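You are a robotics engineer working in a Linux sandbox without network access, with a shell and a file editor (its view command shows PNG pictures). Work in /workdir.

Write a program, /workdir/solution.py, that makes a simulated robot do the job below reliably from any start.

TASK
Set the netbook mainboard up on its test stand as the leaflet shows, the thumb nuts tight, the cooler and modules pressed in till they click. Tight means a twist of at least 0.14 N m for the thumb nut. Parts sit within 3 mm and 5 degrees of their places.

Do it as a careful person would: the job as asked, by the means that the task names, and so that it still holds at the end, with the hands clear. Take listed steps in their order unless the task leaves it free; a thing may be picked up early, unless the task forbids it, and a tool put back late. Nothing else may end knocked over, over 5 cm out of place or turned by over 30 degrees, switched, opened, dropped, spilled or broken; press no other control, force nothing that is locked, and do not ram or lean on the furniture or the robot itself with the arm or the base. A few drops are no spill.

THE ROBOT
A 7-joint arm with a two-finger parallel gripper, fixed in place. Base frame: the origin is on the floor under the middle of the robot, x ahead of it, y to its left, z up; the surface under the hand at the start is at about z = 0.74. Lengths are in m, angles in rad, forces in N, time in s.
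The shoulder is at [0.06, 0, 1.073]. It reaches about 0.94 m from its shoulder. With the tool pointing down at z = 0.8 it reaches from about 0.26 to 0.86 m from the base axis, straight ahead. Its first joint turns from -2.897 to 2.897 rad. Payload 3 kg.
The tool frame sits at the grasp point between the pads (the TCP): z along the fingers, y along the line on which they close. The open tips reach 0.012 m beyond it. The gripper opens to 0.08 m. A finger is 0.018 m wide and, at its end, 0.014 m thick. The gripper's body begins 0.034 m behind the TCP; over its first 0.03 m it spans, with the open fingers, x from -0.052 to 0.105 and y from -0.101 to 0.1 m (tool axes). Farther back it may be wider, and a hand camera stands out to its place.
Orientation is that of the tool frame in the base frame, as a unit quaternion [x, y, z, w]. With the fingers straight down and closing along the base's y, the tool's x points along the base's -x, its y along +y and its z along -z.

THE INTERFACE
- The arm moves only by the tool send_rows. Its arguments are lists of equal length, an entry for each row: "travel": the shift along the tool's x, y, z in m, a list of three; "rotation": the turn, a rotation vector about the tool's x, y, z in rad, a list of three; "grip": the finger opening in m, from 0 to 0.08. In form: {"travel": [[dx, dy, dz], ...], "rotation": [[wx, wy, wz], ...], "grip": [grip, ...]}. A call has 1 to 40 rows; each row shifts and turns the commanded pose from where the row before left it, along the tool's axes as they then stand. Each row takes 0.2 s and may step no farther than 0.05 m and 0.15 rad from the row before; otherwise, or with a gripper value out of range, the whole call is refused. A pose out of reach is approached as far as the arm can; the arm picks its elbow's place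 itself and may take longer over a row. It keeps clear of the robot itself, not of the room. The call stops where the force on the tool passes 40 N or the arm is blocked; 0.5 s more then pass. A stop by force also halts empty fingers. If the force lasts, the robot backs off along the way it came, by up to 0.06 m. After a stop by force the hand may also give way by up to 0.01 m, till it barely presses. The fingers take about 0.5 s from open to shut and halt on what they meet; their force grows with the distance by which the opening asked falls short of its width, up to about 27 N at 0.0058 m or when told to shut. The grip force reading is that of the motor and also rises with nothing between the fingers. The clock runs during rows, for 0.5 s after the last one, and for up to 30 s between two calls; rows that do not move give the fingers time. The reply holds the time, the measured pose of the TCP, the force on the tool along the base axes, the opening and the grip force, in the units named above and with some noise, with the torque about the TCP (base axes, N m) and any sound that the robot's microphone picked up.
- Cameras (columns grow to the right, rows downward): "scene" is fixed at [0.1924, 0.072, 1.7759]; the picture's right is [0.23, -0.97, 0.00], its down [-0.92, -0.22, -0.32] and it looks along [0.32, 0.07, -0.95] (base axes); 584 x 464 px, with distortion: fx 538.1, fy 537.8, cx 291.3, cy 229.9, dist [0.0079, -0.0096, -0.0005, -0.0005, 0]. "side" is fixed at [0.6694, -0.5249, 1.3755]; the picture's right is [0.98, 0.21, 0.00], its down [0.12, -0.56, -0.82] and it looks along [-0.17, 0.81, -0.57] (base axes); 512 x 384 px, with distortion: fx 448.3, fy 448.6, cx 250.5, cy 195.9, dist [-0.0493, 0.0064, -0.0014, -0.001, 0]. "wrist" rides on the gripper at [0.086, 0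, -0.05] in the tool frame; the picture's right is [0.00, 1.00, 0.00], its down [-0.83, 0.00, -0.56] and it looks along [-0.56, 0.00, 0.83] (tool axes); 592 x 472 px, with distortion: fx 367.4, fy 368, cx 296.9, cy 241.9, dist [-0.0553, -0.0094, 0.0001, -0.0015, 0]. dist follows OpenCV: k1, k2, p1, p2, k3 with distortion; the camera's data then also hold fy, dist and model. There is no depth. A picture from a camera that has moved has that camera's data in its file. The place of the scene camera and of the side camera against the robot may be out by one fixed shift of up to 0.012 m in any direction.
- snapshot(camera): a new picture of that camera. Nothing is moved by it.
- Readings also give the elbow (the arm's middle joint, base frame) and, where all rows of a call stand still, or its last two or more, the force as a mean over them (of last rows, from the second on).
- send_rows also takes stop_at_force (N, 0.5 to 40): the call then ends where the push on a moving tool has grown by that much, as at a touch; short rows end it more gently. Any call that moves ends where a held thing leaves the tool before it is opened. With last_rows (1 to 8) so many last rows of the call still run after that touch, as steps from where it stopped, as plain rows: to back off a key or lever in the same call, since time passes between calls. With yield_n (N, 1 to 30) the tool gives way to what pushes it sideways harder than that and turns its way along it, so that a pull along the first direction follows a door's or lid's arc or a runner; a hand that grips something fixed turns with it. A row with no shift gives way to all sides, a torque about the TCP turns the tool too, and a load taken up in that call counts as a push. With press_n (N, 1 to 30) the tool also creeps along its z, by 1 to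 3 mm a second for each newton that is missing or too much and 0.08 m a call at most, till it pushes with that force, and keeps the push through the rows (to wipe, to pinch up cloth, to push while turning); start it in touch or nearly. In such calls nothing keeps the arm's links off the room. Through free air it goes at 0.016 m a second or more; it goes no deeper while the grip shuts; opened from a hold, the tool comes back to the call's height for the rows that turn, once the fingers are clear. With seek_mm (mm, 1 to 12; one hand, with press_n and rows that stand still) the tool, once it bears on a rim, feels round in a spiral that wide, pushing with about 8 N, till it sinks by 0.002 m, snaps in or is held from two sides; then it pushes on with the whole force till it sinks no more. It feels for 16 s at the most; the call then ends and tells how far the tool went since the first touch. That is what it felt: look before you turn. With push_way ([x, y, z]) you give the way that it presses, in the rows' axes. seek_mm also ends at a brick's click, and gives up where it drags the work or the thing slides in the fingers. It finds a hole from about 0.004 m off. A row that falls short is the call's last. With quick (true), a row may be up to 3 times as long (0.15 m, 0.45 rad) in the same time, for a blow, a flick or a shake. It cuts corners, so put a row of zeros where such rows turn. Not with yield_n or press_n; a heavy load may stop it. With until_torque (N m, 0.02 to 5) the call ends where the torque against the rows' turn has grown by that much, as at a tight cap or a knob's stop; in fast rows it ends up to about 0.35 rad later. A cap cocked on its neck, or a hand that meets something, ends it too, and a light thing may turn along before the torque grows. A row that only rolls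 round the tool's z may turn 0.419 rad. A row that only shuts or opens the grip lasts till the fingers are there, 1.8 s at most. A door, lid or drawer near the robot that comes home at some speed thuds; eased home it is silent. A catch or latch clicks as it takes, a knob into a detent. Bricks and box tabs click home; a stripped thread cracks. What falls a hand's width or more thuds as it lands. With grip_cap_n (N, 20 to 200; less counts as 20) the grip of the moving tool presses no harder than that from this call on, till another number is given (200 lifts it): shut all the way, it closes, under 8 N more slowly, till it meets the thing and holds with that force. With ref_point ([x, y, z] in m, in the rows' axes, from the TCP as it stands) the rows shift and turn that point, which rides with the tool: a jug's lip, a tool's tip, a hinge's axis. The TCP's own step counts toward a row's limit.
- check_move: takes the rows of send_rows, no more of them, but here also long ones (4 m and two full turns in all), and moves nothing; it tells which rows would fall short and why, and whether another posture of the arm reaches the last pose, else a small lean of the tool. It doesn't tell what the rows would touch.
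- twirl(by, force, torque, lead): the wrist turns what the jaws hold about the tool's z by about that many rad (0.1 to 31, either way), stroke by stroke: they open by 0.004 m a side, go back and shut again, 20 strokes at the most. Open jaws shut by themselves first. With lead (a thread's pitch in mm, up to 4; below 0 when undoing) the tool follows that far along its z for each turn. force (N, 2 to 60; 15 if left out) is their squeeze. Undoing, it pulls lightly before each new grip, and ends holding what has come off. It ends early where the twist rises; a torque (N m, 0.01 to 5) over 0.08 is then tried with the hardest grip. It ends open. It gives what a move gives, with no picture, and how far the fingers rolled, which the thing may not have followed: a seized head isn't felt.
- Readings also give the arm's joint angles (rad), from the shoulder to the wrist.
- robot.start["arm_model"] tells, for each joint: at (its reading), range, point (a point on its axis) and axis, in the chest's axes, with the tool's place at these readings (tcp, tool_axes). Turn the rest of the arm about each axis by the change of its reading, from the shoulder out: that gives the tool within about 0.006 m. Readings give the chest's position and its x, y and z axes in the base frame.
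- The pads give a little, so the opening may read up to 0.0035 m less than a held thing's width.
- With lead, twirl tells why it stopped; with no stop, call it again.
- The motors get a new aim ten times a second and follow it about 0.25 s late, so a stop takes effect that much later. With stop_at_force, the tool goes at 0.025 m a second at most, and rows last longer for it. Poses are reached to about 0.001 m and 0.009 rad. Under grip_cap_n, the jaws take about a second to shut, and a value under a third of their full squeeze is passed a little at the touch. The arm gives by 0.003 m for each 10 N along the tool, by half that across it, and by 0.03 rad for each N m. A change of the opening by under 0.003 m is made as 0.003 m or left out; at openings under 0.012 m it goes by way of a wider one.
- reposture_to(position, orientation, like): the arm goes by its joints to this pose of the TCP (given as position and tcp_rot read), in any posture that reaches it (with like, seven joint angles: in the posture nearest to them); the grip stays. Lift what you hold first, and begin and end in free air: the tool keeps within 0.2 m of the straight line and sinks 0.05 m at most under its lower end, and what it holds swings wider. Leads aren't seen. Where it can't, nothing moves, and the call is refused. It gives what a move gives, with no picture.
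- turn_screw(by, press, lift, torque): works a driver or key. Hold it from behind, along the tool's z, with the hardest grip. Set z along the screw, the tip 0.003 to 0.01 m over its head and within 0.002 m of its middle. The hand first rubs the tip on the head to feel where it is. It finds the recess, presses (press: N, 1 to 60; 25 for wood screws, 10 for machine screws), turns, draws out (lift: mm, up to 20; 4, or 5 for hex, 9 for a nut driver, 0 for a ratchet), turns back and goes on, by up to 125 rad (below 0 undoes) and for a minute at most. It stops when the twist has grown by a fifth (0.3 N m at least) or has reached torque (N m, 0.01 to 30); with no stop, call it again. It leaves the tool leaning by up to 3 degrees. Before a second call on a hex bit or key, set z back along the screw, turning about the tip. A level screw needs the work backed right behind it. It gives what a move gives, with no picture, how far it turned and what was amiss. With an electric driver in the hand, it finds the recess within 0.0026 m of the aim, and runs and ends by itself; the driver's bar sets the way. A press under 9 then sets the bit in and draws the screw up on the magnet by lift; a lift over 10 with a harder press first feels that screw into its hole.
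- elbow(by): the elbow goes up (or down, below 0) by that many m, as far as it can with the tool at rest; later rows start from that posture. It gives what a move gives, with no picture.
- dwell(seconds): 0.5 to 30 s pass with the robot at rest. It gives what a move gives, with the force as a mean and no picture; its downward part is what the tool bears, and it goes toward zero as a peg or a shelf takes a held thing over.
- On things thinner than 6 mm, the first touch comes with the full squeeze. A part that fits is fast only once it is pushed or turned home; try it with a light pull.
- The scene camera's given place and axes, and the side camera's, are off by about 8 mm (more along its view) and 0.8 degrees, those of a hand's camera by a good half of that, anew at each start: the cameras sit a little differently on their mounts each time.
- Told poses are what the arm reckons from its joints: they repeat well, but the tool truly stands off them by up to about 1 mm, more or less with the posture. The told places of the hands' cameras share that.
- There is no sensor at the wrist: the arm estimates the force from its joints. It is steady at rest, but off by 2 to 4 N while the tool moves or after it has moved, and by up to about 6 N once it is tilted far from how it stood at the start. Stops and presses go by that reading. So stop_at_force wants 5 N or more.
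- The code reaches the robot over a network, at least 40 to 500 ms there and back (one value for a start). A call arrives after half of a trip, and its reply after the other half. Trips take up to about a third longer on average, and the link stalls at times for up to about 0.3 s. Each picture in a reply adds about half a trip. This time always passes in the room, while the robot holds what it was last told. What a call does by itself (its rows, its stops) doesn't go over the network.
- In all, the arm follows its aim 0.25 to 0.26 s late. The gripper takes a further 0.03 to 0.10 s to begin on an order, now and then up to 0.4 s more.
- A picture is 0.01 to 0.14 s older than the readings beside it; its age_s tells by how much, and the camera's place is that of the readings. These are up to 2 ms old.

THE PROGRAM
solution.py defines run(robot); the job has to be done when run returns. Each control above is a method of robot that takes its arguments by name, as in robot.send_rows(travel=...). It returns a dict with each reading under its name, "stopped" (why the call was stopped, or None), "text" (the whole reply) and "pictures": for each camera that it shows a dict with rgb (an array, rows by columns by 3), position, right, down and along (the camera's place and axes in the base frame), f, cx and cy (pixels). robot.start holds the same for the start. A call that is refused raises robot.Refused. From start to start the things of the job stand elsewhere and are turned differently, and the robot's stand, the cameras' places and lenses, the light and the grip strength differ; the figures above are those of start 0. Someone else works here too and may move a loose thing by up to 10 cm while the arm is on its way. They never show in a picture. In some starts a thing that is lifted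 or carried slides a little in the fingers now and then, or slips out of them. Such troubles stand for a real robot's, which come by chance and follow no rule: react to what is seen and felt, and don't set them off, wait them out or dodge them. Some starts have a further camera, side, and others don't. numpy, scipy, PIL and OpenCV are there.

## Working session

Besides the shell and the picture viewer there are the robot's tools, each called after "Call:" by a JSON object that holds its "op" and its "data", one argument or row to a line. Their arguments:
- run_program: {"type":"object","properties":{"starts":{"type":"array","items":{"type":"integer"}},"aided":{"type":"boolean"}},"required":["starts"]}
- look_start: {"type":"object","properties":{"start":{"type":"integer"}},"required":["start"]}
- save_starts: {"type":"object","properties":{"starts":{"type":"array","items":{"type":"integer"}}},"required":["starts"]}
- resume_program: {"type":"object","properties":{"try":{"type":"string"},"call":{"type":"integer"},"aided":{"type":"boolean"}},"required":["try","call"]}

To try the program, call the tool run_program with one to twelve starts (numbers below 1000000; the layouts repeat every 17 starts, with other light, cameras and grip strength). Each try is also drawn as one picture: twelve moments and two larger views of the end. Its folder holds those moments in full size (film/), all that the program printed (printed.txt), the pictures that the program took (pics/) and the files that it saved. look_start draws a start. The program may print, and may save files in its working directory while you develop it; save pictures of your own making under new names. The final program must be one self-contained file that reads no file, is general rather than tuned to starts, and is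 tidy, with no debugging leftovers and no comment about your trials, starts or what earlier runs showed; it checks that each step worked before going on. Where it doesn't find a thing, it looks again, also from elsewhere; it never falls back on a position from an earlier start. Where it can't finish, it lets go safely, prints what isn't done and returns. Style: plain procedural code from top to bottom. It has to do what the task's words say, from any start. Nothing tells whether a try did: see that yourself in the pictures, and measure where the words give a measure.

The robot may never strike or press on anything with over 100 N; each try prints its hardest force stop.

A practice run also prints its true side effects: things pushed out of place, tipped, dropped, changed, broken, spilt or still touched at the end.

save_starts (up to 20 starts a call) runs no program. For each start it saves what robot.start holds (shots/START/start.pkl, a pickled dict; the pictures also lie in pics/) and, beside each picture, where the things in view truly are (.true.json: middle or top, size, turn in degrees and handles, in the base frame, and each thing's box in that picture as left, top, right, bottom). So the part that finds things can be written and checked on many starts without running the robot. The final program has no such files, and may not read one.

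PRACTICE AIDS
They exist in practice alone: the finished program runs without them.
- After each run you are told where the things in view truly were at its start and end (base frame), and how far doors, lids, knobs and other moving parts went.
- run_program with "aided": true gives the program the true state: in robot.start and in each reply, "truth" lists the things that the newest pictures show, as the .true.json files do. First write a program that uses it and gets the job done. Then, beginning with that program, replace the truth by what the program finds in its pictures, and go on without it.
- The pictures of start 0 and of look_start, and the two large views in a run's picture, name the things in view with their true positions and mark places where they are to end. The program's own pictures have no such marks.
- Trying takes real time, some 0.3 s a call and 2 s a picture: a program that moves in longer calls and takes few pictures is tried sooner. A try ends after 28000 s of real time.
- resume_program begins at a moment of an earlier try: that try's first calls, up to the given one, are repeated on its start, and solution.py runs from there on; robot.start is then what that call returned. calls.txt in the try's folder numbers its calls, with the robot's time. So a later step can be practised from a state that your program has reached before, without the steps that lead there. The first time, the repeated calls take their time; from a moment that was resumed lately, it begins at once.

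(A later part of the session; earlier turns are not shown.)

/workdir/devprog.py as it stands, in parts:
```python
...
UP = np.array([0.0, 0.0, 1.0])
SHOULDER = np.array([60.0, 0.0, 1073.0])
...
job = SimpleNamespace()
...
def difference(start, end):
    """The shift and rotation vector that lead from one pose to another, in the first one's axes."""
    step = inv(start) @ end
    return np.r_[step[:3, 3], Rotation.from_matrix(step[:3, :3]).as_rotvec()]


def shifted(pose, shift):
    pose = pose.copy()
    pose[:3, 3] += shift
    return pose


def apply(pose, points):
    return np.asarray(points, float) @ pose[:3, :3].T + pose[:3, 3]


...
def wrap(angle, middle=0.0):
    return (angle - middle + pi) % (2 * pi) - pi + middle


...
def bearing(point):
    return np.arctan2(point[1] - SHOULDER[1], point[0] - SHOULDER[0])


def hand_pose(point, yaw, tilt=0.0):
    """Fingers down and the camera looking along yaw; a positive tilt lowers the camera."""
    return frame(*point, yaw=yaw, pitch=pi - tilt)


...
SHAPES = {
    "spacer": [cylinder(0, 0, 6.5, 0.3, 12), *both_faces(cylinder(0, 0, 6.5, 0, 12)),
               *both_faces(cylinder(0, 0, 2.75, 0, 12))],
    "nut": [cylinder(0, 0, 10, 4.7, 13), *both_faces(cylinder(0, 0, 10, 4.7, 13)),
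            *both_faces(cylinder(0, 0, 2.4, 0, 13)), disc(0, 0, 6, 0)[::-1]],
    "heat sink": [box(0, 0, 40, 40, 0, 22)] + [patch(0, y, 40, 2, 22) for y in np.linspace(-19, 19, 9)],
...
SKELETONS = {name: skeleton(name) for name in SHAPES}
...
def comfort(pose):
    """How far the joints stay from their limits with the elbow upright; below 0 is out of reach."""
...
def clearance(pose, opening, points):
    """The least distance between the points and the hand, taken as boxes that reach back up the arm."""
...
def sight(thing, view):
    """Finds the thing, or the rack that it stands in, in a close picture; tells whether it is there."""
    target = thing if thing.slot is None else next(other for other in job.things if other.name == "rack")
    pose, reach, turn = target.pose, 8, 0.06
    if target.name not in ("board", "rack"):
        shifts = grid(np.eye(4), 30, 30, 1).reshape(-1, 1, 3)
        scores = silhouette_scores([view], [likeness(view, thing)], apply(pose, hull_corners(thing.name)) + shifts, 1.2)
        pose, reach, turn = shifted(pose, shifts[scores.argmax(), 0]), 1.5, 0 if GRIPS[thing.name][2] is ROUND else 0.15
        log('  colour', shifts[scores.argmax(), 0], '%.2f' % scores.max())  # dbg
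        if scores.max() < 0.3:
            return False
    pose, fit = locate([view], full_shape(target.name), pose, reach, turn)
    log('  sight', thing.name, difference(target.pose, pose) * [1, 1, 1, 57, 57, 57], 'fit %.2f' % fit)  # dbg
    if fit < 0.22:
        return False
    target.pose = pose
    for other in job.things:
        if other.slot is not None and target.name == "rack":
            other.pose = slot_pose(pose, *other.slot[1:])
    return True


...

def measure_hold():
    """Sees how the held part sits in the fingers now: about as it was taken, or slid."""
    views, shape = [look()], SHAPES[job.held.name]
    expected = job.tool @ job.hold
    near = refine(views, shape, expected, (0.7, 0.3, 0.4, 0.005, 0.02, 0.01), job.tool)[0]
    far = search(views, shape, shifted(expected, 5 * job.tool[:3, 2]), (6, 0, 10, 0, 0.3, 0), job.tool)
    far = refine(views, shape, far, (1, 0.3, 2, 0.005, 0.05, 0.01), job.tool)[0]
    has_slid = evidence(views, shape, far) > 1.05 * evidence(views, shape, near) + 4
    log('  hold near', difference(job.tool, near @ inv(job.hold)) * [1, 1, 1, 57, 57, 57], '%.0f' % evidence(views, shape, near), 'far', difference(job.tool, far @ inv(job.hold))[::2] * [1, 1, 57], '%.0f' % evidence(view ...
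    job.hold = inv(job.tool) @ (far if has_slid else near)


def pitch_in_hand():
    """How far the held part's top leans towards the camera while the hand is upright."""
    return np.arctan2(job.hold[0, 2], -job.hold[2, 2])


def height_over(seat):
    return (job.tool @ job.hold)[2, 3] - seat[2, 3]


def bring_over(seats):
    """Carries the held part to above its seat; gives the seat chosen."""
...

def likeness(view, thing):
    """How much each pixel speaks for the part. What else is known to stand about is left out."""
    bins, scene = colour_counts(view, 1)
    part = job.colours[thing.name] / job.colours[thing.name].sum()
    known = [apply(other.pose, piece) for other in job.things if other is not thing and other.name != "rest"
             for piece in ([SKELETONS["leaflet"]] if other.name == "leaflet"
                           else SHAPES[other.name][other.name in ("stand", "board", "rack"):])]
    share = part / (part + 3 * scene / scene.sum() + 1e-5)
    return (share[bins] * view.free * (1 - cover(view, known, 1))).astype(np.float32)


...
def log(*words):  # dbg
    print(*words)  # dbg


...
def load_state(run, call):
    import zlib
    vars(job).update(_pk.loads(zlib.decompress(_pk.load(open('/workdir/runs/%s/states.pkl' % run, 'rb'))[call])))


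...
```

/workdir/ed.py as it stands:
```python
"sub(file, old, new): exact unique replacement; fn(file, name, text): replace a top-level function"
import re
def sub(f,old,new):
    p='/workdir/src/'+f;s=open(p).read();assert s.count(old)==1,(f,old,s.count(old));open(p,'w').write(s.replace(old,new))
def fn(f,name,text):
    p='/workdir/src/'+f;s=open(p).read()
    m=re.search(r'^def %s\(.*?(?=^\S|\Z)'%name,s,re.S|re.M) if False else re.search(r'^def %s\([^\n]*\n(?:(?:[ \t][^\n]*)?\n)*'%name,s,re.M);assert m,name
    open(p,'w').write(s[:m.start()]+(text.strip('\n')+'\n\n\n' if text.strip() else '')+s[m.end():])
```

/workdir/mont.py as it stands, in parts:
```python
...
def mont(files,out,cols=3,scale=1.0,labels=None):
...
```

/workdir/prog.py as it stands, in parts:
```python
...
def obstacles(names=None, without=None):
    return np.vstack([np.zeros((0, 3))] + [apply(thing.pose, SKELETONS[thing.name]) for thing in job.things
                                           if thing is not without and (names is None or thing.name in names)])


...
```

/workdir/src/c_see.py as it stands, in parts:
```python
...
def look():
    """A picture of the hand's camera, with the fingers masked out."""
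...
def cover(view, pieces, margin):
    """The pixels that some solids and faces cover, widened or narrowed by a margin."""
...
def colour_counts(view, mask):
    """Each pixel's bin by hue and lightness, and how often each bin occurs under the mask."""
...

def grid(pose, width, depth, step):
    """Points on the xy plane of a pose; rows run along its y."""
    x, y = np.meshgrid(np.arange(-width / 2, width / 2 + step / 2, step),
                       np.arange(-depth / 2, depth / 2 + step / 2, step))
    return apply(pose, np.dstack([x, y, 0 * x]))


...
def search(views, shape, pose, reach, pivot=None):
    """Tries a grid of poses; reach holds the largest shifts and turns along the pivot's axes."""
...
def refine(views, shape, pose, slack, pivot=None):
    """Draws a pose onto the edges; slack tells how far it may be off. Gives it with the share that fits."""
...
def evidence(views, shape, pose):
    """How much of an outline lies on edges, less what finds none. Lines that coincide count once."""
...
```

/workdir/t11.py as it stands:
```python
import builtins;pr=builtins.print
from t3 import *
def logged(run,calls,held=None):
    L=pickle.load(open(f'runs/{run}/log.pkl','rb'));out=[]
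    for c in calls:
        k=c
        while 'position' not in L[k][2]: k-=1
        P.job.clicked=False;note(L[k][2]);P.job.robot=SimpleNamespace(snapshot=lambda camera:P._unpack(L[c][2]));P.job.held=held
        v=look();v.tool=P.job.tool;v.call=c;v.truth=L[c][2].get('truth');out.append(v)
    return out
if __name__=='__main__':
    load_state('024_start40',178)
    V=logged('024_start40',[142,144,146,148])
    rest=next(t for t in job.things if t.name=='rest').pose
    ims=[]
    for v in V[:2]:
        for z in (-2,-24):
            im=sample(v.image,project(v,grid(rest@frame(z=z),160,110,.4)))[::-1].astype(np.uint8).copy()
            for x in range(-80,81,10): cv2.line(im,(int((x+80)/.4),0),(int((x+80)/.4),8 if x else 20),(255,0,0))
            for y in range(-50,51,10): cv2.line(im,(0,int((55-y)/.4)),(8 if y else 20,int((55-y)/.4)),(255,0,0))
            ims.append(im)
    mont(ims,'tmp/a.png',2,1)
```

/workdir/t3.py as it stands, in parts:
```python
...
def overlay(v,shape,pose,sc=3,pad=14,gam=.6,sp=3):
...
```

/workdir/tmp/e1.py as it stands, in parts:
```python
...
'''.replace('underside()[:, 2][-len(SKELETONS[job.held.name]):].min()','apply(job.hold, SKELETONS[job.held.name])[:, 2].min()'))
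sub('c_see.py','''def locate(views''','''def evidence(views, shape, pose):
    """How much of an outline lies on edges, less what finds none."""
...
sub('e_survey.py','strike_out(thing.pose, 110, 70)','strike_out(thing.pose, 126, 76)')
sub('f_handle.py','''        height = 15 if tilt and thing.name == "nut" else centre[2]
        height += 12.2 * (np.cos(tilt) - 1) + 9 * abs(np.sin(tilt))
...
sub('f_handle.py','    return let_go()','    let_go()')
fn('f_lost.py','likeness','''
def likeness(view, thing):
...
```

```bash
cd /workdir; cat > tmp/e2.py <<'E'
import sys;sys.path.insert(0,'/workdir')
from ed import *
sub('c_see.py','def grid(pose','''def colour_share(view, name):
    """How much the colour of each pixel speaks for a part."""
    bins, scene = colour_counts(view, 1)
    part = job.colours[name] / job.colours[name].sum()
    return (part / (part + 3 * scene / scene.sum() + 1e-5))[bins]


def grid(pose''')
fn('f_lost.py','likeness','''
def likeness(view, thing):
    """How much each pixel speaks for the part. What else is known to stand about is left out."""
    known = [apply(other.pose, piece) for other in job.things if other is not thing and other.name != "rest"
             for piece in ([SKELETONS["leaflet"]] if other.name == "leaflet"
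                           else SHAPES[other.name][other.name in ("stand", "board", "rack"):])]
    return (colour_share(view, thing.name) * view.free * (1 - cover(view, known, 1))).astype(np.float32)
''')
fn('f_handle.py','measure_hold','''
def measure_hold():
    """Sees how the held part sits in the fingers now: about as it was taken, or slid."""
    view, name, tool = look(), job.held.name, job.tool
    shape, expected = SHAPES[name][:1 if name == "heat sink" else None], tool @ job.hold
    colours = (colour_share(view, name) - 0.25) * view.free

    def coloured(pose):
        return 0.05 * (colours * cover(view, [apply(pose, piece) for piece in shape], 0)).sum()

    def score(pose):
        return evidence([view], shape, pose) + coloured(pose)

    near = max((refine([view], shape, shifted(expected, x * tool[:3, 0]), (0.7, 0.4, 0.4, 0.005, 0.02, 0.01), tool)[0]
                for x in (0, -1.2, 1.2, -2.4, 2.4)), key=lambda pose: score(pose) - norm((pose - expected)[:3, 3]))
    guesses = [search([view], shape, shifted(expected, 5 * tool[:3, 2]), (6, 0, 10, 0, 0.3, 0), tool),
               max((shifted(expected, z * tool[:3, 2]) for z in range(-3, 15)), key=coloured)]
    far = max((refine([view], shape, guess, (1, 0.4, 2, 0.005, 0.05, 0.01), tool)[0] for guess in guesses), key=score)
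    has_slid = score(far) > score(near) + 0.1 * abs(evidence([view], shape, near)) + 4
    log('  hold near', difference(tool, near @ inv(job.hold)) * [1, 1, 1, 57, 57, 57], '%.0f' % score(near), 'far', difference(tool, far @ inv(job.hold))[::2] * [1, 1, 57], '%.0f' % score(far), 'SLID' * bool(has_slid), 'call', len(job.robot.log) - 1)  # dbg
    job.hold = inv(tool) @ (far if has_slid else near)
''')
E
python3 tmp/e2.py; ./build; cat > t10.py <<'E'
import builtins;pr=builtins.print
from devprog import *
load_state('025_start43',451)
th=[t for t in job.things if t.name=='nut' and not t.fixed][0];pr(th.pose[:3,3],norm((th.pose[:3,3]-SHOULDER)[:2]),bearing(th.pose[:3,3]))
b=bearing(th.pose[:3,3])
for tilt in (-.3,-.4,-.5,-.6,-.7,-.8,.3,.4,.5):
  best=[]
  for yaw in np.arange(24)*pi/12:
    pose=hand_pose(th.pose[:3,3]+UP*(16.5+12.2*(np.cos(tilt)-1)+9*abs(np.sin(tilt))),yaw,tilt)
    c=min(comfort(pose),comfort(shifted(pose,60*UP)))
    best.append((round(c,2),round(wrap(yaw-b),1),[(t.name[:4],round(clearance(pose,26,apply(t.pose,SKELETONS[t.name])))) for t in job.things if t is not th and clearance(pose,26,apply(t.pose,SKELETONS[t.name]))<5]))
  pr(tilt,*[(float(a),float(y),c) for a,y,c in sorted(best)[::-1][:3]])
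E
python3 t10.py; sed -n '/^clock battery t/,$p' runs/025_start53/out.txt | grep -vE "place|hold near" | head -24 | cut -c1-140;  sed -n '/^clock battery t/,$p' runs/025_start46/out.txt | cut -c1-140
```

```text
[881.  301.8 740.7] 874.7150924276352 0.35224771356385
-0.3 (-0.46, 3.1, [('leaf', -20)]) (-0.46, -3.0, [('leaf', -9)]) (-0.5, 2.8, [('leaf', -24)])
-0.4 (-0.24, 3.1, [('leaf', -19)]) (-0.25, -3.0, [('leaf', -6)]) (-0.3, 2.8, [('leaf', -23)])
-0.5 (-0.06, 3.1, [('leaf', -16)]) (-0.07, -3.0, [('leaf', -5)]) (-0.13, 2.8, [('leaf', -21)])
-0.6 (0.07, 3.1, [('leaf', -16)]) (0.05, -3.0, [('leaf', -3)]) (-0.01, 2.8, [('leaf', -21)])
-0.7 (0.14, 3.1, [('leaf', -16)]) (0.04, 2.8, [('leaf', -21)]) (-0.06, 2.5, [('leaf', -29)])
-0.8 (-0.06, 2.8, [('leaf', -23)]) (-0.07, 2.5, [('leaf', -31), ('memo', 0)]) (-0.07, -2.4, [])
0.3 (-0.46, 0.2, [('leaf', -9), ('memo', -6)]) (-0.46, -0.1, [('leaf', -20), ('memo', 0)]) (-0.5, -0.4, [('leaf', -24)])
0.4 (-0.24, -0.1, [('leaf', -19), ('rack', 5), ('memo', -3)]) (-0.25, 0.2, [('leaf', -6), ('memo', -8)]) (-0.3, -0.4, [('leaf', -23)])
0.5 (-0.06, -0.1, [('leaf', -16), ('rack', -5), ('memo', -7)]) (-0.07, 0.2, [('leaf', -5), ('rack', 1), ('memo', -8)]) (-0.13, -0.4, [('leaf', -21), ('rack', 2)])
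clock battery t 2542 call 1368
  sight clock battery [ 0.1  0.8  0.   0.   0.  -0.1] fit 0.62
  grasp tilt 0.0 spin 0.61 open 32 direct True q [0.389, 0.648, -0.209, 1.801, 0.234, 0.675, -0.771]
  close [ 0.1  1.2 -0.4  1.7  0.  -0.1] fit 0.48 0.45
  gap 20.1 19.3 [-0.1 -0.  -0. ]
  lower err [-0.1  0.5] end [-0.   0.7  4.9] F [-0.9, 1.5, 0.4] True
  press -0.9 [-4.7, -2.7, 32.6] False
  height 4.5
  lower err [-0.3  0.6] end [0.7 0.6 5.7] F [-0.1, 1.4, 0.8] True
  lower err [0.2 0.4] end [-0.2  0.7  4.6] F [0.9, -0.2, 0.6] True
  press -0.1 [-5.2, -4.8, 33.4] False
  height 4.1
  lower err [0.4 0.9] end [-0.5 -0.   6.4] F [-0.4, 1.9, 0.9] True
  lower err [-0.2 -0. ] end [-0.  -0.   5.1] F [0.3, 1.1, 0.1] True
  press -0.1 [-5.3, -4.0, 33.0] False
  height 4.9
Trying again: the clock battery did not go on.
clock battery t 2646 call 1466
  lower err [0.1 0.3] end [-0.1  0.7  5.4] F [-1.6, -0.4, 0.1] True
  press -0.1 [-5.0, -3.4, 32.4] False
  height 4.9
  lower err [ 0.7 -0.5] end [ 0.5 -0.2  6. ] F [-0.8, 1.2, 2.8] True
  lower err [-0.2  0.5] end [0.  0.4 5.2] F [1.3, 1.2, 1.1] True
  press -0.1 [-4.0, -3.0, 34.1] False
clock battery t 1654 call 839
  sight clock battery [0.  0.5 0.  0.  0.  0.3] fit 0.63
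  grasp tilt 0.0 spin 0.56 open 32 direct True q [0.278, 0.777, -0.068, 1.552, 0.098, 0.778, -0.623]
  close [ 0.1  1.  -0.1  1.5  0.  -0.1] fit 0.47 0.44
  gap 20.0 18.3 [ 0.1 -0.  -0.2]
  hold near [ 0.8 -0.1  0.2 -0.   0.7  0.1] 39 far [0.2 0.5 1.8] 40  call 847
  lower err [0.1 0.2] end [ 0.3 -0.1  4.5] F [-1.1, -0.7, 1.3] True
  press -0.4 [-4.8, -2.7, 32.9] False
  hold near [-0.6  0.2 -0.6 -0.   0.3  0. ] 12 far [-5.3  1.3 -9.6] 18 SLID call 871
  height 2.8
  press -1.3 [-3.7, -1.9, 17.5] True
  seated [-0.7  0.1  0.   0.   0.   0. ] fit 0.26
The mainboard is set up.
```

```bash
cd /workdir; cat > t10.py <<'E'
from t11 import *
load_state('025_start43',451)
th=[t for t in job.things if t.name=='nut' and not t.fixed][0];pr(apply(inv(job.stand),th.pose[:3,3]))
b=bearing(th.pose[:3,3]);pts=obstacles(without=th)
for tilt in (-.6,-.7,-.8):
  o=[]
  for rel in -pi+np.arange(1,7)*.12:
    pose=hand_pose(th.pose[:3,3]+UP*(16.5+12.2*(np.cos(tilt)-1)+9*abs(np.sin(tilt))),b+rel,tilt)
    o.append('%.2f:%.2f/%.2f/%.0f'%(rel,comfort(pose),comfort(shifted(pose,60*UP)),clearance(pose,26,pts)))
  pr(tilt,*o)
ims=[]
for run,c,cs in (('025_start53',1367,[1376]),('025_start46',838,[847]),('025_start41',990,[999])):
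    load_state(run,c)
    for v in logged(run,cs,held=1):
        ims.append(overlay(v,[SHAPES['board'][7],SHAPES['board'][7][1]],job.board,400,pad=30))
        w=v.image[150:400,200:400,::-1].astype(np.uint8);ims.append(cv2.resize(w,None,fx=1.8,fy=1.8,interpolation=cv2.INTER_CUBIC))
mont(ims[0::2]+ims[1::2],'tmp/a.png',3,1)
E
python3 t10.py && echo ok
```

```text
[229.6 175.9  -8. ]
-0.6 -3.02:0.06/0.16/-5 -2.90:-0.07/-0.08/-1 -2.78:-0.26/-0.28/7 -2.66:-0.33/-0.28/9 -2.54:-0.17/-0.15/8 -2.42:-0.24/-0.07/8
-0.7 -3.02:0.06/0.06/-4 -2.90:-0.22/-0.23/2 -2.78:-0.28/-0.26/8 -2.66:-0.13/-0.10/9 -2.54:-0.06/0.03/8 -2.42:-0.16/0.03/8
-0.8 -3.02:-0.16/0.02/-3 -2.90:-0.12/-0.13/6 -2.78:-0.35/-0.16/9 -2.66:-0.03/-0.04/9 -2.54:-0.04/-0.07/8 -2.42:-0.09/-0.05/8
ok
```

View /workdir/tmp/a.png

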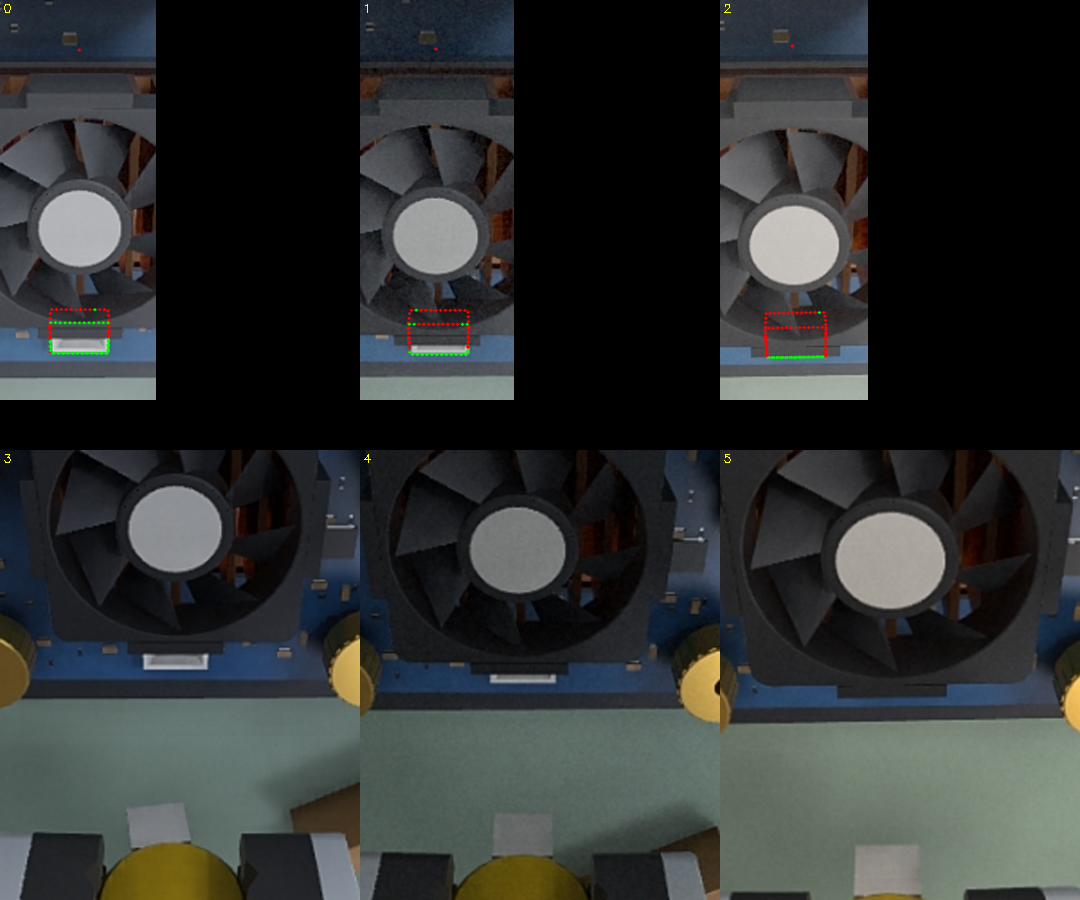

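```bash
cd /workdir && ls && wc -l src/*
```

```text
__pycache__
ba1.pkl
ba1.py
base.py
build
dev.py
devprog.py
ed.py
exp.py
geo.py
lay.py
m1.py
m2.py
m3.py
m4.py
mont.py
pics
prog.py
pv.py
rp.py
runs
shots
show.py
sl.py
sm.py
solution.py
src
src_old4
src_old6
start0
t1.py
t10.py
t11.py
t12.py
t13.py
t14.py
t15.py
t16.py
t17.py
t18.py
t2.py
t3.py
t4.py
t5.py
t6.py
t7.py
t8.py
t9.py
tmp
vis.py
  132 src/a_base.py
   85 src/a_shapes.py
  177 src/b_arm.py
  208 src/c_see.py
   95 src/d_stand.py
  117 src/e_survey.py
  220 src/f_handle.py
  186 src/f_lost.py
  223 src/g_steps.py
   27 src/z_run.py
 1470 total
```

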